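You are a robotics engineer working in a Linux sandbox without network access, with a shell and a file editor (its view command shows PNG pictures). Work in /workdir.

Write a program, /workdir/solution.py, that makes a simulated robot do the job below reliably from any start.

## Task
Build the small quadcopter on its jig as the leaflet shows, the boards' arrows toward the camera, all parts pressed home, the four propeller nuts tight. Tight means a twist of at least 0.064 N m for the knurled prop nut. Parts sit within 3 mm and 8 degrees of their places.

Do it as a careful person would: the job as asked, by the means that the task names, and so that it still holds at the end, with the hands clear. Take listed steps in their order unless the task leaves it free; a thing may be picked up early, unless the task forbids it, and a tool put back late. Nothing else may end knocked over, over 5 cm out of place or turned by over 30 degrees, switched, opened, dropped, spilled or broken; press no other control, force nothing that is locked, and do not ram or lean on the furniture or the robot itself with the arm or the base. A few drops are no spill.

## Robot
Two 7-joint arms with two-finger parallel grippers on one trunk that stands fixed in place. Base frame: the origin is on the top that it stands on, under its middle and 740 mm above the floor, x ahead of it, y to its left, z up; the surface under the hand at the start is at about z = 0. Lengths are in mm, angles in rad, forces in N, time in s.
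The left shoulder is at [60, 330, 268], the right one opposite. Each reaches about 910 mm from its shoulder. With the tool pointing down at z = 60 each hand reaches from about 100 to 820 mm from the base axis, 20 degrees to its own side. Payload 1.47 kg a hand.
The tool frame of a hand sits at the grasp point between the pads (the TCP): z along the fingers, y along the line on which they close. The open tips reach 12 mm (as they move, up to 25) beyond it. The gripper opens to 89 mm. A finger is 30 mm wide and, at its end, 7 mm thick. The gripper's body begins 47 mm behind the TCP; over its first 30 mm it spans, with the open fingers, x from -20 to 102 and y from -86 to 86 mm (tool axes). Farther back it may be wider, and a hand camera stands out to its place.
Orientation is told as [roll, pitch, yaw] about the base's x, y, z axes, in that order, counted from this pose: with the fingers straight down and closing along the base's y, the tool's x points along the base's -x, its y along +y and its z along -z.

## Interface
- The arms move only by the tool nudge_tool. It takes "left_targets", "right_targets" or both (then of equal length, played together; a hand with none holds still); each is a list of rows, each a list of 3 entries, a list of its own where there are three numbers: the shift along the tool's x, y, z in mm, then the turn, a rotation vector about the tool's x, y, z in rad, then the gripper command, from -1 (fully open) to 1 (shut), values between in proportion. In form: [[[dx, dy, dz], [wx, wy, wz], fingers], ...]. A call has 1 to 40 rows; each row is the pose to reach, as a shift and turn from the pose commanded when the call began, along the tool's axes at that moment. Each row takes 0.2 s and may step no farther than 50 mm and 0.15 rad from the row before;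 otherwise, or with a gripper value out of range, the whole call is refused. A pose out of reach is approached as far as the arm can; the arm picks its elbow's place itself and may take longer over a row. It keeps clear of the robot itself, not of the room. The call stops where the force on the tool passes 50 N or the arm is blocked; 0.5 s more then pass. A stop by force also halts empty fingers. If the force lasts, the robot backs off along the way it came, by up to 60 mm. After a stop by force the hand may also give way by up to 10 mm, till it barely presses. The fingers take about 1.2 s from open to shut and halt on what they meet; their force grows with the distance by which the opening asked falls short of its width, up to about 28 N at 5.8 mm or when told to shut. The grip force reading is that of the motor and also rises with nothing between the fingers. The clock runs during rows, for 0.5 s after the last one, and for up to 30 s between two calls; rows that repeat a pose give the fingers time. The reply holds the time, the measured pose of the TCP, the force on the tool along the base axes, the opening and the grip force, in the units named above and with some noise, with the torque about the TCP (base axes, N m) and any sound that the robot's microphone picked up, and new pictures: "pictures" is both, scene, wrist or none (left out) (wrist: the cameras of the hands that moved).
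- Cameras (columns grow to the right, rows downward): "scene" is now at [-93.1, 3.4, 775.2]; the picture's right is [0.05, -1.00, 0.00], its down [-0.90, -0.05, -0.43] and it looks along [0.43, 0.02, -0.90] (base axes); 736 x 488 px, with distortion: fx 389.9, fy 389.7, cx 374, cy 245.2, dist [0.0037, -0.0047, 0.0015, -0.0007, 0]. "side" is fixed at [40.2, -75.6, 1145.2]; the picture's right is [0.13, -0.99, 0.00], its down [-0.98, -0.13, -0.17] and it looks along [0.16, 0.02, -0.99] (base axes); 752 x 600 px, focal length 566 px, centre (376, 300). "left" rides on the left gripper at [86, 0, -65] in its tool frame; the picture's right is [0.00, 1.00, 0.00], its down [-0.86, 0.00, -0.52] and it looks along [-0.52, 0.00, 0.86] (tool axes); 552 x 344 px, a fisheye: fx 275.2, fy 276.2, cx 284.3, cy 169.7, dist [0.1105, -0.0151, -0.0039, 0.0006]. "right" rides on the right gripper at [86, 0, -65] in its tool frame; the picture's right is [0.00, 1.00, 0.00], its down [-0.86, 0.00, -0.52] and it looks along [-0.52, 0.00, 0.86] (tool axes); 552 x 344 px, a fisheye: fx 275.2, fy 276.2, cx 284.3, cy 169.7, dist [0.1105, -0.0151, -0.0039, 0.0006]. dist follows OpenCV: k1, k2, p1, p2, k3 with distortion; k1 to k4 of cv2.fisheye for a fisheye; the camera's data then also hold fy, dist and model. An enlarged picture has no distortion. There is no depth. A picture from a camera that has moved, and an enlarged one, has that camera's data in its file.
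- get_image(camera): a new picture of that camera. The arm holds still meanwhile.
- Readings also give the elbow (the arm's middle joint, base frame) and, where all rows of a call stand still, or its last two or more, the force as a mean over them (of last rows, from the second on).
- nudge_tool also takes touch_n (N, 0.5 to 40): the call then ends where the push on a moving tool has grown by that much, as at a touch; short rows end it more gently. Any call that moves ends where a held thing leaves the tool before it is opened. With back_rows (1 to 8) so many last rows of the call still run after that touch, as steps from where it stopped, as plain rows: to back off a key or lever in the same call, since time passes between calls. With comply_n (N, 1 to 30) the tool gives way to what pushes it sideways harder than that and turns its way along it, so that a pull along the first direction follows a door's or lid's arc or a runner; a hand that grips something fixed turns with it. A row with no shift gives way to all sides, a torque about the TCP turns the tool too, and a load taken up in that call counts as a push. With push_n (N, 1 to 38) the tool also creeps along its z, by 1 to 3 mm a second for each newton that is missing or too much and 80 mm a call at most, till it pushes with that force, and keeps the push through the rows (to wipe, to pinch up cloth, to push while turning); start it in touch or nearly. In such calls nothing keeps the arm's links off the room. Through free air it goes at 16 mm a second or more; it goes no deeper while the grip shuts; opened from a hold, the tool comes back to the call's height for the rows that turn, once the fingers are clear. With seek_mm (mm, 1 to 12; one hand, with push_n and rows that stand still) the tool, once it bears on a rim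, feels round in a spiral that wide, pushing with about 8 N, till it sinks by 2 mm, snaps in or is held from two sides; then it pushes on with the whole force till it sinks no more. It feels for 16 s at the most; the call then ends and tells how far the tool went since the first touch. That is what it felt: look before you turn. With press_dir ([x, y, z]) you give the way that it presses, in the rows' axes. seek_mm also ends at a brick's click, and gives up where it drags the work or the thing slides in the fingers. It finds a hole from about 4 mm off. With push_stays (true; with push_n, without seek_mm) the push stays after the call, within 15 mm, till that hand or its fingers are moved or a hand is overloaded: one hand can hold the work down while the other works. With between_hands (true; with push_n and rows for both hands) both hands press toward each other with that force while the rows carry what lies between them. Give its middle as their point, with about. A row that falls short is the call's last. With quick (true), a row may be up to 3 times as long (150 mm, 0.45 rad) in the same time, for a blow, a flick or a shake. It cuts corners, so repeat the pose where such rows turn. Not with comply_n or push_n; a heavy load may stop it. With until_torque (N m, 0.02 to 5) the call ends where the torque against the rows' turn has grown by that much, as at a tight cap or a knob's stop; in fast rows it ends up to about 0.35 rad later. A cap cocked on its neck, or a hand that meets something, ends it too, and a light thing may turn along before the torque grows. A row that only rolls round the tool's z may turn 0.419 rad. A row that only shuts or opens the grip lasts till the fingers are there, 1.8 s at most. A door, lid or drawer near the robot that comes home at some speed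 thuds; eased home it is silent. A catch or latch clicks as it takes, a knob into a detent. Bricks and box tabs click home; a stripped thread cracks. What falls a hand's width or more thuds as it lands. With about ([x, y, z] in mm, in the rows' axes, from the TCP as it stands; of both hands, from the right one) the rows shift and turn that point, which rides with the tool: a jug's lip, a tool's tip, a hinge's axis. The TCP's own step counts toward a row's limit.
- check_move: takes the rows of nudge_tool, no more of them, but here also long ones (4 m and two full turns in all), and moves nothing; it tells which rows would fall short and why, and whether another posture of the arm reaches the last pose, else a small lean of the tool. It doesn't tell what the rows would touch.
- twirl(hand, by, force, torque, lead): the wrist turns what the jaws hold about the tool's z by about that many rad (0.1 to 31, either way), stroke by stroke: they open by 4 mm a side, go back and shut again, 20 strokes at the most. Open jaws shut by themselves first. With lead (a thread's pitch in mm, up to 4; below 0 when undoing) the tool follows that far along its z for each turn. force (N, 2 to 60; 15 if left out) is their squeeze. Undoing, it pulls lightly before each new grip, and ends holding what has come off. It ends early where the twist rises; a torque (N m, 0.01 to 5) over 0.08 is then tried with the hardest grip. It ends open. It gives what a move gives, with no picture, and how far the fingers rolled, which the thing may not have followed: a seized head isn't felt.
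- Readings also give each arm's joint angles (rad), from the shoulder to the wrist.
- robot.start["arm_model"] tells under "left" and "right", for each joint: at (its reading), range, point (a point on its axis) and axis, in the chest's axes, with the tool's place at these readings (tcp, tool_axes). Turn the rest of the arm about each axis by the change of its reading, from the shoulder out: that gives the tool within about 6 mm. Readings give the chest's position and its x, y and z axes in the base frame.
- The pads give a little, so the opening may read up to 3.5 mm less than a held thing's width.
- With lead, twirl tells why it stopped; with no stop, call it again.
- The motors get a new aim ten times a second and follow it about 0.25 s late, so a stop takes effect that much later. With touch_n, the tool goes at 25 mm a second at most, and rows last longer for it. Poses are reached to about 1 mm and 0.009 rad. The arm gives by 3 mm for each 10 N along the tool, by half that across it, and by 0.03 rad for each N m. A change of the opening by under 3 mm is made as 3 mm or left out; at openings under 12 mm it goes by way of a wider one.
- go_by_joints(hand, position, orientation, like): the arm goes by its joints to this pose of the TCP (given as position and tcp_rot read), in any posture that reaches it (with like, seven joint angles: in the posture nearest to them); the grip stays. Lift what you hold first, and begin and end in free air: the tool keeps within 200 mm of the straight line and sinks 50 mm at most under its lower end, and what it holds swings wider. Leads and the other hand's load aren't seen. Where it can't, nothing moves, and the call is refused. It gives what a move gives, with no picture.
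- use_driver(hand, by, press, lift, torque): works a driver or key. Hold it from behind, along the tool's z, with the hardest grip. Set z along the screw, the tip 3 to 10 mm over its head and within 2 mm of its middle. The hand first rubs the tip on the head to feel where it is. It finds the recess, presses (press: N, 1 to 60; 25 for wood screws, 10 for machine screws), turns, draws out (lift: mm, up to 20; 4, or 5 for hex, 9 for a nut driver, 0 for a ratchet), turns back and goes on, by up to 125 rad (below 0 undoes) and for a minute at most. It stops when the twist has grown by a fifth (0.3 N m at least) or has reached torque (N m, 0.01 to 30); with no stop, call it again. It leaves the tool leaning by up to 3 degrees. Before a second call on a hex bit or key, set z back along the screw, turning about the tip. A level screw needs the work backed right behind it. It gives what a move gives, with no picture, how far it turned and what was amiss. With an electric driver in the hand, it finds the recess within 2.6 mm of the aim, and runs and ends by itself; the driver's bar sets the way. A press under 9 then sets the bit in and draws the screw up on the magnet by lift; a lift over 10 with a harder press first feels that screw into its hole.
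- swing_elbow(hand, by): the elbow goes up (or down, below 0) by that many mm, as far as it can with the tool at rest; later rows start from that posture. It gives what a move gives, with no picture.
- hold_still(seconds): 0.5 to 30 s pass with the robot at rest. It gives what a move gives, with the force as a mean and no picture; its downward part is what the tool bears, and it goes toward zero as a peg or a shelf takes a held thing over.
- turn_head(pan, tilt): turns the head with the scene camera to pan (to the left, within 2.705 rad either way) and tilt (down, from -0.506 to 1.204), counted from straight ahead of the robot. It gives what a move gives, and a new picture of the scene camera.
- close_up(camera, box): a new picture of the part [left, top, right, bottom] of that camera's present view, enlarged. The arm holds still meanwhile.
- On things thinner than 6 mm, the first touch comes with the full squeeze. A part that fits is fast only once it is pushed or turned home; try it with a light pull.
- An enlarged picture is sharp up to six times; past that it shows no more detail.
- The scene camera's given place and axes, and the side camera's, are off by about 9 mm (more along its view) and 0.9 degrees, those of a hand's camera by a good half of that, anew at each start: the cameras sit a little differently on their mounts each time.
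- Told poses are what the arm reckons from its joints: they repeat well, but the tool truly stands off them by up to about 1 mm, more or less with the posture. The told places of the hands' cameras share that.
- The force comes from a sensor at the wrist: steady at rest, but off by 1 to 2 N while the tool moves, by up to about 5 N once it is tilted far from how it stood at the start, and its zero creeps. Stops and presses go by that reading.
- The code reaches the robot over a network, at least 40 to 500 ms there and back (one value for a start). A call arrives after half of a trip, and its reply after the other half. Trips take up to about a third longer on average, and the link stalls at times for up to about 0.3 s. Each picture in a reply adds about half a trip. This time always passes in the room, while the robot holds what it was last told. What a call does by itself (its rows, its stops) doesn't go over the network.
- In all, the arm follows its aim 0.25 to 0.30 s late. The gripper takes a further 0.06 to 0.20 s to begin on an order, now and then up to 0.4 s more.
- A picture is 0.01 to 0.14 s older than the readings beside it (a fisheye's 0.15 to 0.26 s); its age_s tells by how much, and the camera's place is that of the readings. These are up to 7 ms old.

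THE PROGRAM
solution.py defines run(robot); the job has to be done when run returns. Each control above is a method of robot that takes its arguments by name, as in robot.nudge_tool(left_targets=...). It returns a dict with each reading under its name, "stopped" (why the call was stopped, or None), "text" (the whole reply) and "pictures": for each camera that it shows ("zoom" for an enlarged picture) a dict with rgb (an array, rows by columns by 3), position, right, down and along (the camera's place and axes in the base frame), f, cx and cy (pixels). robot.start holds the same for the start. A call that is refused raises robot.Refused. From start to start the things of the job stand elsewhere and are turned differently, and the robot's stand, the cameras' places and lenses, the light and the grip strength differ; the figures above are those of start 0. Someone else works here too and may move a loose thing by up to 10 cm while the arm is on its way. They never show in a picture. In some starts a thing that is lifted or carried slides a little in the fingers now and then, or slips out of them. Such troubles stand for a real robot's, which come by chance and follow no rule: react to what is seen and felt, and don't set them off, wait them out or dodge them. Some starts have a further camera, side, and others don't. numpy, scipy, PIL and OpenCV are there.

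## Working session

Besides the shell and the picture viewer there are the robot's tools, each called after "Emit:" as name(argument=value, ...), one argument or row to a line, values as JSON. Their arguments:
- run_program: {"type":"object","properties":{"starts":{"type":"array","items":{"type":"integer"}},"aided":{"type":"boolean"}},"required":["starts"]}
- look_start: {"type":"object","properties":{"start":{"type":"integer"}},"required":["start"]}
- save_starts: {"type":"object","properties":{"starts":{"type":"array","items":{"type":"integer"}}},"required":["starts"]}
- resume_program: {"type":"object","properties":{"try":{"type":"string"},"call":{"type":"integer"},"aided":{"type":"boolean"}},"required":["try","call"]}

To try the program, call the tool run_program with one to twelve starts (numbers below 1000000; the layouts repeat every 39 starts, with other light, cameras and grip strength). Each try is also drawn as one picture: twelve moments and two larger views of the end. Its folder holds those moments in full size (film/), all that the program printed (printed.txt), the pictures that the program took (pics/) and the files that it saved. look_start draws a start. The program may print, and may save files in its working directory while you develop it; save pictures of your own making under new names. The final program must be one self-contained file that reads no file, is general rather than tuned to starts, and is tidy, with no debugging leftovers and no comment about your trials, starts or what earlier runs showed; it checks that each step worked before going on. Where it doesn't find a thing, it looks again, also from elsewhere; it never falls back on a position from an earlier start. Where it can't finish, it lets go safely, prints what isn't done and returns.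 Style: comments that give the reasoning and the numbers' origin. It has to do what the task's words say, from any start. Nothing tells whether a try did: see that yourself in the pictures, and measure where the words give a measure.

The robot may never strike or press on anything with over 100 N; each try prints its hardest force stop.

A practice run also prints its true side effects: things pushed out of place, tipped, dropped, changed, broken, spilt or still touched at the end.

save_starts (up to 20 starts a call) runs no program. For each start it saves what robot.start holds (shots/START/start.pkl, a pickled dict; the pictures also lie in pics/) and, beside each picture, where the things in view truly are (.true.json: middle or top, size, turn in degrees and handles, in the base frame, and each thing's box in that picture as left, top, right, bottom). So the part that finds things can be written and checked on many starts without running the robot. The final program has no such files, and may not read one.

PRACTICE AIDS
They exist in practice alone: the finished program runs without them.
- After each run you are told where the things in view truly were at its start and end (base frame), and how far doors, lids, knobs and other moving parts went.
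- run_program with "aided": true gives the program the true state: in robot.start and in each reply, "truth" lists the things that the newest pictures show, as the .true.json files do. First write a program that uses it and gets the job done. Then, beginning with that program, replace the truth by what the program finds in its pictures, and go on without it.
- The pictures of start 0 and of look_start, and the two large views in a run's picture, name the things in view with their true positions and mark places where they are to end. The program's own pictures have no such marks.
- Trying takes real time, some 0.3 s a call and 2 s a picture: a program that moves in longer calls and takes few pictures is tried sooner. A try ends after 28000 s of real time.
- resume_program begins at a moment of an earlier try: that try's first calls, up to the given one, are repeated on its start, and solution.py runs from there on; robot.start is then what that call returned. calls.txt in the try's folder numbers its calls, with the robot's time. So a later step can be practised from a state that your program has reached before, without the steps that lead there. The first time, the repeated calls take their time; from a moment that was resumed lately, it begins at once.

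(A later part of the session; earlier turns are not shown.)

```bash
cd /workdir; cat src/75_handling.py src/80_job.py; cat dev/hooks.py
```

```text
# ---------------------------------------------------------------------------------------------
# Handling a part: every step is checked by the fingers, the wrist's force or a picture.
# ---------------------------------------------------------------------------------------------

TIGHT = 0.064               # N m, as the task asks
THREAD_PITCH = 0.8          # of the M5 shafts


class Hands:
    def __init__(self, mover, lookout):
        self.mover, self.lookout, self.room = mover, lookout, mover.room
        self.held = None                    # the Move whose part has left the table and not arrived

    # Taking and carrying

    @staticmethod
    def holds(move):
        """The pads give, so the opening reads up to 3.5 mm under the part's width. One taken askew may turn."""
        if move.arm.squeeze < 8:
            move.arm.set_opening(0)
        return move.kind.sides[0][1] - 4.5 < move.arm.width < move.width + 1.5

    def check_hold(self, move):
        if not self.holds(move):
            raise Trouble(f"the {move.kind.name} has slipped out")

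    def ban(self, move, tool, reason):
        """Keeps the planner from choosing this pose of the hand again."""
        self.mover.failed.append((move.arm, tool))
        raise Trouble(reason)

    def pick(self, move):
        arm, part, kind, raised = move.arm, move.part, move.kind, self.mover.raised
        tool, opening = part.pose @ move.grip, move.width + 2 * move.margin
        part.measured = False               # whatever happens now, it needs a new look afterwards
        self.lookout.take_up(arm)
        self.mover.travel(arm, self.mover.lifted(arm, tool))
        arm.set_opening(opening)
        if not arm.can_glide(tool):
            self.ban(move, tool, f"the {arm.side} arm cannot get down to the {kind.name}")
        # A last look from just above, in the posture of the grasp, takes out the arm's own error
        # and shows whether someone has moved the part meanwhile.
        tips = carry(tool, hand_model(move.width, move.width)[1])[:, 2].min()
        rise = max(part.cloud()[:, 2].max(), 20) + 12 - tips
        if not arm.glide(raised(tool, rise), pace=25):
            self.ban(move, tool, f"the hand was stopped above the {kind.name}")
        view = arm.view(part.centre(), kind.radius + 8)
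        slope = 0.02 if kind is ANTENNA else 0.002
        slack = 1.5, 1.5, 0.2, slope, slope, 0.01 if kind.period else 0.001
        fit = best_fit(view, kind.shape, [part.pose], 4, slack, shift(*(part.pose @ sides_as_it_lies(part)[0])[:3, 3]))
        if fit.share < 0.4:
            raise Trouble(f"the {kind.name} has moved")
        part.pose = fit.pose
        tool = part.pose @ move.grip
        arm.glide(raised(tool, rise - 7), pace=10)
        if not arm.glide(tool, pace=2.5, touch_n=4):
            if arm.pose[2, 3] - tool[2, 3] > 2:
                self.ban(move, tool, f"the fingers met something beside the {kind.name}")
            arm.glide(shift(z=1.0) @ arm.pose)
        arm.set_opening(0)
        if not self.holds(move):
            arm.set_opening(opening)
            self.ban(move, tool, f"the fingers missed the {kind.name}")
        # The pads centre the part between them; along x and z it is where it lay.
        move.grip = move.taken = move.grip @ shift(*(inverse(tool) @ arm.pose)[:3, 3] * [1, 0, 1])
        self.room.loose.remove(part)
        self.held = move
        arm.glide(raised(arm.aim, 14), pace=5)
        self.check_hold(move)

    def carry_over(self, move, height):
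        """Carries the part to that height above its goal."""
        arm, tool, load = move.arm, move.goal @ move.grip, carry(inverse(move.grip), move.kind.cloud)
        self.mover.travel(arm, self.mover.lifted(arm, tool, load), load)
        self.check_hold(move)
        arrived = arm.glide(self.mover.raised(tool, height), pace=5, touch_n=8)
        self.check_hold(move)
        if not arrived:
            self.ban(move, tool, f"the {move.kind.name} was stopped on its way down")

    @staticmethod
    def measure_grip(move, view):
        """Finds in a picture how the part sits in the fingers; it may have slid or swung there."""
        arm = move.arm
        pads, expected = arm.pose @ shift(z=tip_reach(move.width) - 5), arm.pose @ inverse(move.taken)
        poses = [shift(z=-drop) @ pads @ turn(y=swing) @ inverse(pads) @ expected
                 for drop in (0, 2, -2, 4, 7) for swing in (0, -0.07, 0.07, -0.15, 0.15, -0.23, 0.23)]
        if move.kind is ANTENNA:
            # Hanging by its head, it swings far more readily than it slides.
            fits = [refine([view], ANTENNA.shape, expected, (0.4, 0.5, 0.4, 0.01, 0.1, 0.002), pads, start)
                    for start in poses[:21]]
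            fit = max(fits, key=lambda fit: fit.share)
        else:
            fit = best_fit(view, move.kind.shape, poses, 3, (1.0, 0.5, 0.5, 0.004, 0.008, 0.005), pads)
            # A picture tells distance poorly. Unless the part has plainly slid, it is as deep in the fingers as before.
            middle, fingers = carry(fit.pose, move.kind.middle), pads[:3, 2]
            sight, slid = middle - view.eye, (middle - carry(expected, move.kind.middle)) @ fingers
            if abs(slid) < 2.5:
                fit = fit._replace(pose=shift(*-sight * slid / (sight @ fingers)) @ fit.pose)
        if fit.share > 0.4:
            move.grip = inverse(fit.pose) @ arm.pose

    # Setting down on the table

    def put_down(self, move, insist=False):
        arm, part = move.arm, move.part
        self.carry_over(move, 25)
        self.measure_grip(move, arm.view(carry(arm.pose @ inverse(move.grip), move.kind.middle), move.kind.radius + 8))
        tool = move.goal @ move.grip
        arm.glide(self.mover.raised(tool, 8), pace=10)
        if not arm.glide(shift(z=-1.5) @ tool, pace=0.8, touch_n=2.5):
            if arm.pose[2, 3] - tool[2, 3] > 4 and not insist:
                self.ban(move, tool, f"something lies under the {move.kind.name}")
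            arm.glide(shift(z=0.5) @ arm.pose)
        arm.set_opening(move.width + 2 * move.margin)
        self.held, part.pose = None, move.after
        self.room.loose.append(part)
        arm.glide(self.mover.raised(arm.aim, 35), pace=12)

    def recover(self):
        """Empties the hand after a trouble: puts the part back, or notes where it must have fallen."""
        move = self.held
        if move is None:
            return
        arm, part = move.arm, move.part
        arm.set_opening(0)
        if self.holds(move):
            move.goal = move.after = part.pose
            try:
                self.put_down(move, insist=True)
                return
            except Trouble:
                if self.holds(move):
                    raise
        print(f"The {move.kind.name} has fallen out of the fingers.")
        way = carry(arm.pose @ inverse(move.grip), move.kind.middle) - part.centre()
        self.room.loose.append(Part(move.kind, shift(*way[:2]) @ part.pose))
        self.held, self.mover.failed = None, []

    # Mounting

    def align(self, move):
        """Measures the part in the fingers and its seat in one picture, so that the camera's error cancels."""
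        arm, kind = move.arm, move.kind
        held, mouth = carry(arm.pose @ inverse(move.grip), kind.middle), move.goal[:3, 3] + [0, 0, move.seat.entry]
        view = arm.view((held + mouth) / 2, max(kind.radius + np.linalg.norm(held - mouth) / 2, 36))
        self.measure_grip(move, view)
        view.screens += placed(kind.shape, arm.pose @ inverse(move.grip))
        # The battery's seat is the deck, which has some play on its pins.
        shape = self.room.mounted[-1].shape() if kind is BATTERY else self.room.assembly()
        frame = refine([view], shape, arm.frame, (1, 1, 0.4, 0.001, 0.001, 0.002), shift(*move.goal[:3, 3])).pose
        move.goal = frame @ move.on_frame

    def height_on_seat(self, move, expected):
        """How far above its place a picture shows the part; inf if it does not show it there."""
        arm, kind = move.arm, move.kind
        view = arm.view(carry(move.goal, kind.middle), max(kind.radius + 10, 36))
        view.screens += placed(self.room.assembly(), move.goal @ inverse(move.on_frame))
        poses = [shift(z=height) @ move.goal for height in (expected, *np.arange(0, move.seat.entry + 2, 2.5))]
        fit = best_fit(view, kind.shape, poses, 1.5, (0.5, 0.5, 1.5, 0.01, 0.01, 0.03 if kind.period else 0.001))
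        return fit.pose[2, 3] - move.goal[2, 3] if fit.share > 0.4 else np.inf

    def is_beside_seat(self, move):
        """The antenna can slide off its socket's rim and come down as far outside, 10 mm off its axis."""
        arm = move.arm
        if move.kind is not ANTENNA:
            return False
        view = arm.view(carry(move.goal, ANTENNA.middle), ANTENNA.radius + 12)
        view.screens += placed(self.room.assembly(), move.goal @ inverse(move.on_frame))
        self.measure_grip(move, view)
        return np.linalg.norm((arm.pose @ inverse(move.grip) - move.goal)[:2, 3]) > 5

    def clear_of(self, move, height):
        """Lifts the open fingers till their tips are that high above the part's place."""
        rise = move.goal[2, 3] + height - move.arm.lowest()
        if rise > 1:
            move.arm.glide(shift(z=rise) @ move.arm.aim, pace=8)

    def insert(self, move):
        """Leads the part onto its seat and lets go.

        A picture is least sure along its sight, so further tries are shifted that way.
        """
        arm, seat, kind = move.arm, move.seat, move.kind
        self.carry_over(move, seat.entry + 14)
        for offset in (0, 1.1, -1.1, 0, 2.2, -2.2):
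            self.align(move)
            tool = shift(*levelled(arm.aim)[:3, 0] * offset) @ move.goal @ move.grip
            arm.glide(shift(z=seat.entry + 3) @ tool, pace=5)
            arm.heard_snap = False
            # The arm gives under the push, so the aim lies deeper.
            if arm.glide(shift(z=-2 - 0.7 * seat.push) @ tool, pace=1.2, touch_n=seat.push):
                arm.glide(shift(z=arm.pose[2, 3] - tool[2, 3]) @ tool, pace=4)
            self.check_hold(move)
            if arm.pose[2, 3] - tool[2, 3] < seat.let_go and not self.is_beside_seat(move):
                arm.set_opening(move.width + 2 * RELEASE_MARGIN)
                self.clear_of(move, kind.press[0] + 5.5 if kind.press else kind.cloud[:, 2].max() + 11)
                if self.height_on_seat(move, seat.rest) < seat.rest + 2.5:
                    self.held = None
                    return
                arm.glide(shift(z=seat.rest) @ tool, pace=2.5, touch_n=4)
                arm.set_opening(0)
            print(f"The {kind.name} did not go down; leading it on anew.")
            arm.glide(shift(z=seat.entry + 14) @ tool, pace=5)
            self.check_hold(move)
        raise Trouble(f"the {kind.name} does not go onto its seat")

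    @staticmethod
    def upright_over(move, height, opening):
        """The tool's pose with the fingers straight down and their tips that high above the part's place."""
        aside = (move.goal @ inverse(move.on_frame))[:3, 0] * move.seat.aside
        return shift(*move.goal[:3, 3] + aside + [0, 0, height + tip_reach(opening)]) @ levelled(move.arm.aim)

    def press(self, move):
        """Presses the part with the fingertips, harder step by step, till it snaps past its catch.

        The catches take 17 to 28 N. The arm gives on a slant, so each step takes back the drift.
        """
        arm = move.arm
        ready, home = (self.upright_over(move, height, 0) for height in move.kind.press)
        arm.glide(shift(z=max(5.5, arm.lowest() - move.goal[2, 3] - move.kind.press[0])) @ ready, pace=15)
        arm.glide(ready, pace=5)
        arm.set_opening(0)
        arm.glide(shift(z=5.5) @ home, pace=3)
        idle, aim = arm.force, home
        for _ in range(12):
            push = arm.force - idle
            aim = shift(*(home - arm.pose)[:2, 3] + 0.15 * push[:2], -np.clip((40 - push[2]) / 5, 1.5, 3.5)) @ aim
            arm.glide(aim, pace=1.5)
            left = arm.pose[2, 3] - home[2, 3]
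            if arm.heard_snap or arm.reply["stopped"] or (arm.force - idle)[2] > 36 or left < -3:
                break
        arm.glide(shift(z=left) @ home, pace=4)
        if arm.width > 5:
            arm.set_opening(move.width + 2 * RELEASE_MARGIN)
        arm.glide(shift(z=6.5) @ ready, pace=5)

    def snap_in(self, move):
        """Presses a part till it is heard to snap in. Failing that, a picture has to show it down."""
        for _ in range(3):
            if move.arm.heard_snap:
                return
            self.press(move)
        if not move.arm.heard_snap:
            move.arm.set_opening(FULL_OPENING / 2)
            if self.height_on_seat(move, 0) > 2.5:
                raise Hopeless(f"the {move.kind.name} cannot be pressed home")
            print(f"The {move.kind.name} is down, but was not heard to snap in.")

    def bears_twist(self, move):
        """Turns a nut on in small steps with the hardest grip. Tells whether it took the twist asked for."""
        arm = move.arm
        idle = arm.twist
        arm.set_opening(0)
        for _ in range(16):
            # A step adds 0.02 to 0.1 N m on a nut that is down.
            arm.glide(*[arm.aim @ turn(z=0.012)] * 3)
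            if arm.twist - idle > 1.3 * TIGHT:
                break
        tight = arm.twist - idle > 1.3 * TIGHT
        arm.set_opening(move.width + 8)
        return tight

    def tighten(self, move):
        """Tightens a nut. The fingers follow the thread and start anew each time, to stay off the blades."""
        arm = move.arm
        for _ in range(6):
            arm.glide(self.upright_over(move, 6.5, move.width), opening=move.width + 8, pace=8)
            if arm.twirl(by=31, force=15, torque=1.17 * TIGHT, lead=THREAD_PITCH):
                arm.glide(self.upright_over(move, 4, move.width), pace=8)
                if self.bears_twist(move):
                    self.clear_of(move, 25)
                    if self.height_on_seat(move, 0) < 2.5:
                        return
        raise Hopeless("the nut does not run down tight")


# ---------------------------------------------------------------------------------------------
# The job.
# ---------------------------------------------------------------------------------------------

class Job:
    def __init__(self, robot):
        self.mover = Mover(robot)
        self.lookout = Lookout(robot, self.mover)
        self.planner = self.hands = None

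    def survey(self):
        self.lookout.survey()
        self.planner, self.hands = Planner(self.mover), Hands(self.mover, self.lookout)

    def clear_away(self, parts):
        """The move that takes the first of these parts that can be gripped to a free spot, or None."""
        moves = (self.planner.to_table(self.lookout.examine(part)) for part in parts)
        return next(filter(None, moves), None)

    def next_move(self, seat, attempt):
        """The next move toward having a part on this seat. What is in the way goes first."""
        planner = self.planner
        move = self.clear_away(planner.crowding(seat))
        if move is None:
            part = self.lookout.find(seat.kind)
            leaning_on_it = [other for other in planner.neighbours(part, 2) if other.kind is ANTENNA]
            move = (self.clear_away(leaning_on_it) or planner.next_move(part, seat, attempt)
                    or self.clear_away(planner.neighbours(part, 40)))
            if move is None:
                part.measured, self.mover.failed = False, []
                raise Trouble(f"the {seat.kind.name} cannot be gripped")
        return move

    def bring(self, seat):
        """Brings a part onto a seat and gives that move."""
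        self.mover.failed = []
        for attempt in range(20):
            try:
                move = self.next_move(seat, attempt)
                self.hands.pick(move)
                if move.seat:
                    self.hands.insert(move)
                    return move
                self.hands.put_down(move)
            except Trouble as trouble:
                print(f"Trying anew: {trouble}.")
                self.hands.recover()
        raise Hopeless(f"the {seat.kind.name} cannot be brought to its seat")

    def mount(self, seat):
        move = self.bring(seat)
        if seat.kind.press:
            self.hands.snap_in(move)
        if seat.kind is NUT:
            self.hands.tighten(move)
        self.mover.room.mounted.append(Part(seat.kind, move.on_frame))

    def withdraw(self):
        """Sets down what is still held and parks the working arm."""
        if self.hands:
            self.hands.recover()
            self.mover.use(None)


def run(robot):
    job, to_do = Job(robot), list(SEATS)
    try:
        job.survey()
        while to_do:
            job.mount(to_do[0])
            print(f"Mounted: {to_do.pop(0).name}.")
    except (Trouble, Hopeless, robot.Refused) as reason:
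        print(f"Stopping, since {reason}. Not done: {'; '.join(seat.name for seat in to_do)}.")
    try:
        job.withdraw()
    except (Trouble, robot.Refused) as reason:
        print(f"The hand is not parked, since {reason}.")


# ---- development hooks ----
import os, pickle, time, sys
np.set_printoptions(precision=2, suppress=True, linewidth=170)
os.makedirs('dbg', exist_ok=True)
LOG = open('log.txt', 'a'); START = int(os.getcwd().split('start')[-1]) if 'start' in os.getcwd() else -1
class Logged:
    def __init__(s, robot, n=0, start=None): s._r = robot; s.n = n; s.start = start or robot.start; s.Refused = robot.Refused; s.t = 0; s.t0 = time.time(); s.truth = None
    def __getstate__(s): return {'n': s.n, 'start': s.start, 'truth': None}
    def __getattr__(s, name):
        if name.startswith('_'): raise AttributeError(name)
        f = getattr(s._r, name)
        def call(**k):
            t_before = s.t
            try: r = f(**k)
            except s.Refused as e: log('REFUSED', name, e); raise
            s.n += 1
            s.t = r.get('time_s', s.t)
            if r.get('truth'): s.truth = r['truth']
            if name == 'go_by_joints':
                q = np.array(r[k['hand'] + '_joint angles']); q0 = s.__dict__.setdefault('qs', {}).get(k['hand'])
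                if q0 is not None: _print(s.n, round(s.t - t_before - min(30, time.process_time() - s.__dict__.get('cpu', 0)), 2), *np.round(q - q0, 2), *np.round(k['position']), *np.round(q - k['like'], 2), file=open('swings.txt', 'a'))
            s.cpu = time.process_time()
            for h in ('left', 'right'):
                if h + '_joint angles' in r: s.__dict__.setdefault('qs', {})[h] = np.array(r[h + '_joint angles'])
            extra = [l for l in r['text'].split('\n') if l and not l.startswith(('left', 'right', 'chest', 'head', 'time_s', 'picture', 'truth')) and name not in ('close_up', 'turn_head', 'check_move') and 'every row is in reach' not in l and not ('touch_n' in k and 'has grown' in l)]
            if extra: log(name, [e[:170] for e in extra])
            if name == 'check_move' and 'short' in r['text'] and sys._getframe(1).f_code.co_name == 'can_glide': log(r['text'])
            return r
        return call
R = None
def log(*a): _print(f'[{R.n} {R.t:.0f}s {time.time()-R.t0:.0f}r]', *a, flush=True, file=LOG)
_print = print
def print(*a):
    log('>>>>', *a)
    if not a[0].startswith('Mounted'): _print(a[0][:200])
def overlay(view, items, name):
    im = np.clip(view.rgb * min(2.5, 110 / view.rgb.mean()), 0, 255).astype(np.uint8)
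    for shape, pose in items:
        for u, v in view.edges_of(shape, pose, 1.0)[1]: cv2.circle(im, (int(u * 16), int(v * 16)), 10, (0, 255, 255), -1, cv2.LINE_AA, 4)
    cv2.imwrite(f'dbg/{R.n:04d}_{name}.jpg', im[..., ::-1])
DEG = np.array([1, 1, 1, 57.3, 57.3, 57.3])
def logfit(who, fit, view, shape, pose, axes, more=''):
    ax = shift(*pose[:3, 3]) if axes is None else axes
    log(f'  fit {who} {fit.share:.2f}', as_step(inverse(ax) @ fit.pose @ inverse(pose) @ ax) * DEG, more); overlay(view, [(shape, fit.pose)], who)
_refine, _best_fit = refine, best_fit
def refine(views, shape, pose, slack, axes=None, *a, **k):
    fit = _refine(views, shape, pose, slack, axes, *a, **k); who = sys._getframe(1).f_code.co_name
    if who not in ('hand_eye', 'best_fit', '<listcomp>', 'measure_grip'): logfit(who, fit, views[-1], shape, pose, axes)
    return fit
def best_fit(view, shape, poses, reach, slack, axes=None):
    fit = _best_fit(view, shape, poses, reach, slack, axes); who = sys._getframe(1).f_code.co_name
    kind = next(k for k in KINDS if k.shape is shape)
    logfit(who, fit, view, shape, poses[0], axes, f'colour {colour_share(view, kind, fit.pose):.2f}')
    pickle.dump(dict(pose=view.pose, kind=KINDS.index(kind), poses=poses, reach=reach, slack=slack, axes=axes, who=who, wood=view.wood,
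                     screens=[(s.is_round, s.pose, s.half, s.bore, s.edges) for s in view.screens], f=view.f, centre=view.centre,
                     jpg=cv2.imencode('.png', view.rgb.astype(np.uint8))[1]), open(f'dbg/{R.n:04d}_{who}.pkl', 'wb'))
    return fit
_mg = Hands.measure_grip
def mg(move, view, **k):
    arm = move.arm; before = arm.pose @ inverse(move.taken); _mg(move, view, **k); after = arm.pose @ inverse(move.grip); pads = arm.pose @ shift(z=tip_reach(move.width) - 5)
    if move.kind is ANTENNA:
        share = _refine([view], ANTENNA.shape, after, [.001] * 6, reaches=(.4,)).share
        logfit('antenna', Fit(after, share, 0, None), view, ANTENNA.shape, before, pads, f'tip {(after - before)[:3, 3]} off goal {(after - move.goal)[:3, 3]}')
        pickle.dump(dict(pose=view.pose, kind=KINDS.index(ANTENNA), poses=[before], axes=pads, wood=view.wood, truth=R.truth, after=after,
                     screens=[(s.is_round, s.pose, s.half, s.bore, s.edges) for s in view.screens], f=view.f, centre=view.centre,
                     jpg=cv2.imencode('.png', view.rgb.astype(np.uint8))[1]), open(f'dbg/{R.n:04d}_antenna.pkl', 'wb'))
    for t in R.truth or []:
        c = carry(after, move.kind.middle)
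        if np.linalg.norm(c - t['centre']) < 15: log('    truth', t['name'], 'error', c - t['centre'], 'tilt', t.get('tilt'), 'est', round(lean(after) * 57.3, 1))
Hands.measure_grip = staticmethod(mg)
def traced(owner, name, show):
    f = getattr(owner, name) if not isinstance(owner, dict) else owner[name]
    static = not isinstance(owner, dict) and isinstance(owner.__dict__[name], staticmethod)
    def g(*a, **k):
        t = time.time(); r = f(*a, **k); x = show(r, *a, **k)
        if x is not None: log(name, x, f'({time.time()-t:.0f}r)')
        return r
    if isinstance(owner, dict): owner[name] = g
    else: setattr(owner, name, staticmethod(g) if static else g)
def brief(p): return f"{p.kind.name[:4]}{np.rint(p.centre()).astype(int).tolist()}{p.merit*100:.0f}".replace(' ', '')
def movetext(m): return m and f"{m.arm.side} {brief(m.part)} cost {m.cost:.1f} w {m.width} margin {m.margin} lean {np.pi-lean(m.part.pose@m.grip):.2f}->{np.pi-lean(m.goal@m.grip):.2f} goal {m.goal[:3,3]} {'seat' if m.seat else 'TABLE'}"
def glidetext(r, arm, *poses, **k):
    f = sys._getframe(2)
    if f.f_code.co_name == 'press' and 'idle' in f.f_locals:
        home = f.f_locals['home']; return f"    press {r} aim {(poses[-1] - home)[:3, 3]} at {(arm.pose - home)[:3, 3]} rot {as_step(arm.pose @ inverse(home))[3:] * 57.3} F {arm.force - f.f_locals['idle']} w {arm.width} {arm.reply['stopped'] or ''}"
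    if 'touch_n' in k or not r:
        return f"    {'ok  ' if r else 'stop'} touch {k.get('touch_n')} off {(arm.pose - poses[-1])[:3, 3]} F {arm.reply[arm.side + '_ft_force']} w {arm.width} sq {arm.squeeze}"
    if len(poses) == 3: return f'    twist {arm.twist} w {arm.width}'
traced(globals(), 'hand_eye', lambda r, *a: 'FAILED' if r is None else (as_step(inverse(HAND_CAMERA) @ r[0] @ HAND_CAMERA) * DEG, r[1][:3, 3], round(heading(r[1]) * 57.3, 2)))
traced(Lookout, 'take_in_scene', lambda r, b, *a: ' '.join(brief(p) for p in sorted(b.room.loose, key=lambda p: p.kind.name)))
traced(Lookout, 'look_round', lambda r, b, arm, pt, *a: f'{arm.side} {np.rint(pt)} ' + ' '.join(brief(p) for p in b.room.loose if np.linalg.norm(p.centre() - pt) < 140))
traced(Job, 'next_move', lambda r, *a: movetext(r) or 'none')
traced(Hands, 'pick', lambda r, j, m: f'width {m.arm.width} force {m.arm.squeeze}')
traced(Arm, 'glide', glidetext)
traced(Arm, 'swing', lambda r, arm, pose, q: None if r else f'FAILED to {pose[:3, 3]} at {arm.pose[:3, 3]}')
traced(Arm, 'twirl', lambda r, arm, **k: f'{r} at {arm.pose[:3, 3]}')
class P(pickle.Pickler):
    def persistent_id(s, o):
        if isinstance(o, Kind): return ('k', KINDS.index(o))
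        if isinstance(o, Seat): return ('s', SEATS.index(o))
        if isinstance(o, type) and o.__name__ in globals() and globals()[o.__name__] is o: return ('c', o.__name__)
class U(pickle.Unpickler):
    def persistent_load(s, i): return KINDS[i[1]] if i[0] == 'k' else SEATS[i[1]] if i[0] == 's' else globals()[i[1]]
def checkpoint(job, i):
    room = job.mover.room
    for v in [x[0] for x in room.overviews + ([room.last_sight] if room.last_sight else [])]:
        v._fields, v._tints, v.rgb, v.smooth = {}, None, None, None
    job.lookout.head_view._fields, job.lookout.head_view._tints = {}, None
    P(open(f'dbg/state_{R.n}.pkl', 'wb')).dump((job, i))
    log('==== step', i, SEATS[i].name if i < len(SEATS) else 'end')
def begin(robot, resume):
    global R
    if resume:
        job, i = U(open(f'/workdir/runs/{resume[0]}/dbg/state_{resume[1]}.pkl', 'rb')).load(); R = job.lookout.robot
        R._r, R.Refused, R.t, R.t0 = robot, robot.Refused, 0, time.time()
        for a in job.mover.arms: a.heard_snap = False
        return job, i
    R = Logged(robot); job = Job(R); job.survey()
    return job, 0
RESUME, STEPS = None, range(20)
def run(robot):
    job, first = begin(robot, RESUME)
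    try:
        for i in STEPS:
            if i >= first: checkpoint(job, i); job.mount(SEATS[i])
    except (Trouble, Hopeless, robot.Refused) as reason:
        print(f'STOPPING at {i}: {reason}')
    try: job.withdraw()
    except Trouble as e: print(f'NOT PARKED {e}')
    log('==== end')
_nos = set()
traced(Arm, 'is_allowed', lambda r, arm, p, o: None if r or len(arm.allowed) in _nos or _nos.add(len(arm.allowed)) else f'NO {arm.side} {o} {p[:3, 3]} z {p[:3, 2]} x {p[:3, 0]}')
```

```bash
cd /workdir; cat dev/drops.py; cat dev/t_fall.py; cat dev/t_sight.py; cat dev/exp_drop.py; cat dev/st.py; cat dev/dv.py | head -40; cat sub.py lg.sh build.sh
```

```text
exec(open('/workdir/dev/st.py').read())
refine, best_fit = _refine, _best_fit
def unpack(d):
    P_=d['pose']; pic=dict(position=P_[:3,3],right=P_[:3,0],down=P_[:3,1],along=P_[:3,2],f=d['f'],cx=d['centre'][0]+.5,cy=d['centre'][1]+.5,rgb=cv2.imdecode(d['jpg'],1))
    return View(pic,screens=[Solid(*s) for s in d['screens']],wood=d['wood'])
def loaddrop(name):
    s,n=name.split('_'); d=pickle.load(open(f'/workdir/runs/030_start{s}/dbg/drop_{n}.pkl','rb'))
    d['kind']=KINDS[d['views'][0]['kind']]; d['views']=[unpack(v) for v in d['views']]; d['wides']=[unpack(v) for v in d['wides']]; d['c']=np.array(d['truth']['centre']); return d
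DROPS=[f.split('start')[1].replace('/dbg/drop','')[:-4] for f in sorted(glob.glob('/workdir/runs/030*/dbg/drop_*.pkl'))]
def bright(v): return np.clip(v.rgb*min(2.5,120/v.rgb.mean()),0,255).astype(np.uint8)
def tile(v,items,c,r,size,text=''):
    u=v.project(c); h=r*v.scale(c); k=size/2/h
    im=cv2.warpAffine(bright(v),np.array([[k,0,size/2-k*u[0]],[0,k,size/2-k*u[1]]]),(size,size),flags=cv2.INTER_CUBIC)
    for shape,pose in items:
        for p in v.edges_of(shape,pose,1.0)[1]:
            q=(p-u)*k+size/2; cv2.circle(im,(int(q[0]*16),int(q[1]*16)),12,(0,255,255),-1,cv2.LINE_AA,4)
    cv2.putText(im,text,(2,14),0,0.5,(255,255,255),1); return im
def sheet(tiles,cols):
    while len(tiles)%cols: tiles.append(tiles[0]*0)
    cv2.imwrite('/workdir/v/a.png',np.vstack([np.hstack(tiles[i:i+cols]) for i in range(0,len(tiles),cols)])[...,::-1])
exec(open('/workdir/dev/drops.py').read()); exec(open('/workdir/dev/fallen.py').read())
T=[]
for i,n in enumerate(DROPS):
    rng=np.random.default_rng(i)
    d=loaddrop(n); t=d['truth']; k=d['kind']
    if not any(w in k.name or w==n for w in sys.argv[2:]) or (k is NUT and t['tilt']==0 and n[0] in '148'): continue
    fits,ta,tb=any_pose(k,d['c']+rng.uniform(-10,10,3),d['views'])
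    m,sh,p,mk=fits[0]
    other=next((f for f in fits if f[2][:3,2]@p[:3,2]<.9),None)
    print(n,k.name[:8],f"tilt {t['tilt']} est {lean(p)*57.3:.0f} err",(carry(p,k.middle)-d['c']).round(1),f'share {sh:.2f} col {colour_factor(d["views"],k,p):.2f}',other and f'| other {lean(other[2])*57.3:.0f} {other[0]/m:.2f} {np.round(other[3],1)}',np.round(mk,1),f'{ta:.0f}+{tb:.0f}s',flush=True)
    T.append(tile(d['views'][0],[(k.shape,p)],d['c'],k.radius+8,250,n))
sheet(T,6); os.rename('/workdir/v/a.png',f'/workdir/v/{sys.argv[1]}.png')
exec(open('/workdir/dev/drops.py').read()); exec(open('/workdir/dev/fallen.py').read())
for i,n in enumerate(DROPS):
    d=loaddrop(n); t=d['truth']; k=d['kind']
    if not any(w in k.name or w==n for w in sys.argv[1:]) or (t['tilt']==0 and t['foot_top_z'][0]==0): continue
    v=d['wides'][0]
    if not v.shows(v.project(d['c']),10): print(n,k.name[:8],'outside'); continue
    t0=time.time(); F=sorted(sightings2(v,k),key=lambda p:-p.merit)
    px=v.project(d['c']); near=lambda p: np.linalg.norm(v.project(p.centre())-px)/v.scale(d['c'])<10
    good=next((p for p in F if near(p)),None); others=[]
    for p in F:
        if not near(p) and all(np.linalg.norm(p.centre()-o.centre())>15 for o in others): others.append(p)
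    print(n,k.name[:8],f"tilt {t['tilt']} z {t['foot_top_z'][0]}",good and f'{good.merit:.2f} est {lean(good.pose)*57.3:.0f} {(good.centre()-d["c"]).round()}','| others',[round(float(p.merit),2) for p in others[:6]],f'{time.time()-t0:.0f}s',flush=True)
def run(robot):
    job, _ = begin(robot, None)
    rng = np.random.default_rng(START); mover, look, room, planner, hands = job.mover, job.lookout, job.mover.room, job.planner, job.hands
    kinds = [NUT, BOARDS[START % 3], CAMERA, NUT, BATTERY, PROPELLERS[START % 2], DECK, NUT, RECEIVER, GUARD]
    done = []
    for count, kind in enumerate(kinds):
        try:
            saved = [p for p in room.loose if any(np.linalg.norm((p.centre() - d)[:2]) < 25 for d in done)]
            for p in saved: p.merit = min(p.merit, 0.41)
            cands = [p for p in room.loose if p.kind is kind and p.merit > 0.5 and p not in saved and p.centre()[0] > 140]
            if not cands: continue
            part = look.examine(max(cands, key=lambda p: p.merit))
            pick = next(planner.picks(part, upright_grips(part)), None)
            if pick is None: continue
            _, arm, grip, margin = pick
            move = Move(0, arm, part, grip, margin, part.pose); hands.pick(move); load = carry(inverse(move.grip), kind.cloud)
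            where = ('frame', 'rack', 'table', 'table', 'table')[(count + START) % 5]
            spot = next(planner.free_spots(part), None)
            if where == 'frame' or spot is None: spot = carry(room.frame, [*rng.uniform(-70, 70, 2), 0])
            if where == 'rack': spot = list(room.rack.values())[0].pose[:3, 3] + rng.uniform(-20, 20, 3)
            ok = False
            for tilt in (rng.uniform(0.5, 1.45) if where == 'table' else rng.uniform(0, 0.6), 0.6, 0):
                for yaw in rng.permutation(8) * np.pi / 4:
                    tool = shift(*spot[:2], 0) @ turn(z=yaw) @ turn(y=tilt) @ FINGERS_DOWN @ shift(z=-20)
                    tool = mover.lifted(arm, tool, load)
                    if room.clearance(carry(tool, mover.hand_points(arm.opening, load))) > 15 and mover.workable(arm, tool, 40): ok = True; break
                if ok: break
            mover.travel(arm, tool if ok else mover.lifted(arm, arm.aim, load), load)
            arm.set_opening(move.width + 25); hands.held = None; R.hold_still(seconds=1.5)
            place = np.r_[carry(arm.pose @ inverse(move.grip), kind.middle)[:2], 5]
            mover.travel(arm, shift(*arm.aim[:3, 3] + [0, 0, 20]) @ levelled(arm.aim))
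            arm = look.look_down_on(place, lambda eye: 0, height=220)
            wide = arm.view(place, 160); word = kind.name.split()[-1]
            seen = [t for t in R.truth if t['name'].endswith(word) and (kind.name.split()[0] in t['name'])]
            if not seen: log('LOST', kind.name); continue
            t = min(seen, key=lambda t: np.linalg.norm(t['centre'] - place)); c = np.array(t['centre'], float); done.append(c)
            log('DROP', kind.name, where, round(tilt, 2), 'from', place, t)
            ghost = Part(kind, shift(*(c * [1, 1, 0] - kind.middle * [1, 1, 0]))); views = []; wides = [wide]
            for i in range(3):
                arm = look.look_down_on(ghost.centre(), look.dislike_for(ghost, views), height=LOOK_HEIGHT + 20 * (c[2] > 30))
                views.append(arm.view(c, kind.radius + 35))
                if i == 0: wides.append(arm.view(place, 110))
            def pack(view): return dict(pose=view.pose, wood=view.wood, screens=[(s.is_round, s.pose, s.half, s.bore, s.edges) for s in view.screens], f=view.f, centre=view.centre, jpg=cv2.imencode('.png', view.rgb.astype(np.uint8))[1], kind=KINDS.index(kind))
            pickle.dump(dict(views=[pack(v) for v in views], wides=[pack(v) for v in wides], truth=t, place=place, where=where, frame=room.frame), open(f'dbg/drop_{count}.pkl', 'wb'))
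            if c[2] < 40: room.loose.append(ghost); ghost.merit = 0.41
        except Trouble as e:
            log('TROUBLE', e)
            try: hands.recover()
            except Trouble: pass
    checkpoint(job, 0)
    job.withdraw()
import sys, os, glob, time
os.makedirs('/tmp/off', exist_ok=True); os.chdir('/tmp/off')
exec(open('/workdir/dev/dv.py').read()); exec(open('/workdir/dev/hooks.py').read()); print=_print
def state(run,n):
    global R
    job,i=U(open(f'/workdir/runs/{run}/dbg/state_{n}.pkl','rb')).load(); R=job.lookout.robot; R.t,R.t0=0,time.time(); return job
import sys,glob,json,pickle,os
for f in sorted(glob.glob('/workdir/src/*.py')): exec(compile(open(f).read(),f,'exec'))
np.set_printoptions(precision=2,suppress=True,linewidth=160)
def loadpic(f):
    p=json.load(open(f[:-4]+'.json')); p['rgb']=cv2.imread(f)[...,::-1].copy(); return p
def draw(view,items,up=1,crop=None,gain=1.0):
    im=cv2.resize(np.clip(view.rgb*gain,0,255).astype(np.uint8),None,fx=up,fy=up,interpolation=cv2.INTER_CUBIC)
    for shape,pose in items:
        _,px,_=view.edges_of(shape,pose,1.0)
        for u,v in (px+.5)*up-.5: cv2.circle(im,(int(u*16),int(v*16)),12,(0,255,255),-1,cv2.LINE_AA,4)
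    return im
def save(ims,cols=3,name='/workdir/v/a.png'):
    h=max(i.shape[0] for i in ims); w=max(i.shape[1] for i in ims); o=[]
    for i in ims:
        c=np.zeros((h,w,3),np.uint8); c[:i.shape[0],:i.shape[1]]=i; o.append(c)
    while len(o)%cols: o.append(o[0]*0)
    cv2.imwrite(name,np.vstack([np.hstack(o[i:i+cols]) for i in range(0,len(o),cols)])[...,::-1])
def fitdims(build,dims,obs,free=None,rounds=(1.2,.8,.6,.4,.3,.3),slack=(5,5,5,.05,.05,.05),prior=1.0,verbose=True):
    """obs: list of [views, pose, (slack)]; joint fit of the dims and the poses."""
    dims=dict(dims); free=list(free or dims); d0=np.array([dims[k] for k in free]); n=len(free)
    steps=[np.zeros(6) for o in obs]; base=[o[1].copy() for o in obs]
    def P(i,s): return shift(*base[i][:3,3])@as_pose(s)@shift(*-base[i][:3,3])@base[i]
    def pts(sh,eye): 
        c=[c for s in sh for c in s.outline(eye,.7)]; return np.vstack([a for a,b in c])
    for reach in rounds:
        H=np.zeros((n+6*len(obs),)*2); g=np.zeros(len(H)); sh=build(dims); errs=[]
        shs=[build({**dims,k:dims[k]+1e-4}) for k in free]
        for i,o in enumerate(obs):
            pose=P(i,steps[i])
            for v in o[0]:
                eye=carry(inverse(pose),v.eye); p,t,seen=visible_edges(sh,eye,.7,placed(v.screens,inverse(pose)))
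                px=v.project(carry(pose,p)); run=v.project(carry(pose,p+.05*t))-px; sc=v.scale(pose[:3,3])
                seen&=v.shows(px,4)&(np.linalg.norm(run,axis=1)>.015*sc); nr=unit(run)[:,::-1]*[1,-1]
                span=max(2,reach*sc); e=v.nearest_edges(px[seen],nr[seen],span); w=np.nan_to_num(np.clip(1-(e/span)**2,0,1)**2); errs.append(e/sc)
                J=np.zeros((seen.sum(),len(H)))
                for k,s2 in enumerate(shs):
                    p2=pts(s2,eye)
                    if len(p2)==len(p): J[:,k]=(((v.project(carry(pose,p2))-px)*nr).sum(1)/1e-4)[seen]
                for k in range(6):
                    d=np.zeros(6); d[k]=1e-4; J[:,n+6*i+k]=(((v.project(carry(P(i,steps[i]+d),p))-px)*nr).sum(1)/1e-4)[seen]
def sub(path, *pairs):
    p='/workdir/'+(path if '/' in path else 'src/'+path); s=open(p).read()
    for a,b in pairs:
        assert s.count(a)==1, (path, s.count(a), a)
        s=s.replace(a,b)
    open(p,'w').write(s)
#!/bin/bash
# lg.sh run [from call] [to call] [extra exclude regex]
grep -v "stopped in row\|the force on\|fit measure \|arrow_turn\|touch 8 .*ok\|ok .*touch 8 \|ok .*touch 4 \|${4:-ZZZ}" /workdir/runs/$1/log.txt | sed 's/^\[\([0-9]*\) [0-9]*s \([0-9]*\)r\]/\1 \2r/; s/glide  *//; s/ ([0-9]*r)//; s/  */ /g' | awk -v a=${2:-0} -v b=${3:-99999} '$1>=a && $1<=b' | cut -c1-${W:-150}
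#!/bin/bash
# build.sh [extra dev file]  -> solution.py
cd /workdir; cat src/*.py $@ > solution.py; python3 -m py_compile solution.py
```

```bash
cd /workdir; sed -n '/def sightings2/,$p' dev/fallen.py; cat dev/t_all.py
```

```text
def sightings2(view, kind):
    grain = max(0.7, 1.0 / view.scale(view.on_level(view.size / 2, 0)))
    found = []
    for rest in faces(kind):
        colour, spots = kind.marks(rest)[0]
        middle, size = spots.mean(0), np.sort(np.ptp(spots[:, :2], axis=0)).mean() + 6
        places = blobs(view, colour, size, middle[2])
        count = int(2 * np.pi * kind.radius / 4)
        for place in places:
            poses = [shift(*place) @ turn(z=angle) @ shift(*-middle) @ rest for angle in np.arange(count) * 2 * np.pi / count]
            merit, pose = match(view, kind, poses, 3 + 0.3 * size, grain)
            found.append(Part(kind, pose, merit))
    return found
__name__='x'; exec(open('/workdir/dev/t_plan.py').read())
F=pickle.load(open('/workdir/dev/frames.pkl','rb'))
find_leaflet=lambda v,t: t@shift(-199)
class Stub:
    Refused=Exception
def load(run):
    global R
    s=int(run.split('start')[1]); st=Stub(); st.start=pickle.load(open(f'/workdir/shots/{s}/start.pkl','rb')); R=Logged(st); job=Job(R); f=F[s].copy()
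    for c in ((344.5,13.2),(393.7,263.5)):
        if np.linalg.norm(f[:2,3]-c)<35: f=shift(*c,21.4)@turn(z=np.radians(167.3))
    room=job.mover.room=job.lookout.room=Room(f,None,[a.kin.base for a in job.mover.arms])
    room.seen_free=lambda p: np.ones(len(p),bool)
    rng=np.random.default_rng(s)
    for t in truth(s):
        k=next(k for k in KINDS if NAME.get(k.name,k.name)==t['name']); yaw=np.radians(t['yaw'])-np.pi/2*(k in (CAMERA,DECK,BATTERY))
        if k is ANTENNA:
            for _ in range(40):
                p=turn(z=rng.uniform(0,6.3))@k.rests[0]; p=Part(k,shift(*(np.array(t['centre'])-carry(p,k.middle))[:2])@p)
                if all(np.linalg.norm(carry(p.pose,[[0,0,0],[0,0,20],[0,0,45],[0,0,66]])[:,:2]-o['centre'][:2],axis=1).min()>max(o['size'][:2])*.5+6 for o in truth(s) if o is not t and o['name']!='antenna'): break
            room.add(p); continue
        p=turn(z=yaw)@k.rests[0]; room.add(Part(k,shift(*(np.array(t['centre'])-carry(p,k.middle))[:2])@p))
    job.planner=Planner(job.mover); return job
_p=_print
def _print(*a,**k):
    if a[0].startswith('x_'): _p(a[0][7:],end=' ')
    else: _p(' '.join(w for w in a[1].split() if 'NOPLAN' in w or '[' in w or w.count('>')>1 or max(map(int,__import__('re').findall(r':[lr](\d+)',w)),default=0)>16),flush=True)
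for s in sys.argv[1:]: simulate('x_start'+s)
```

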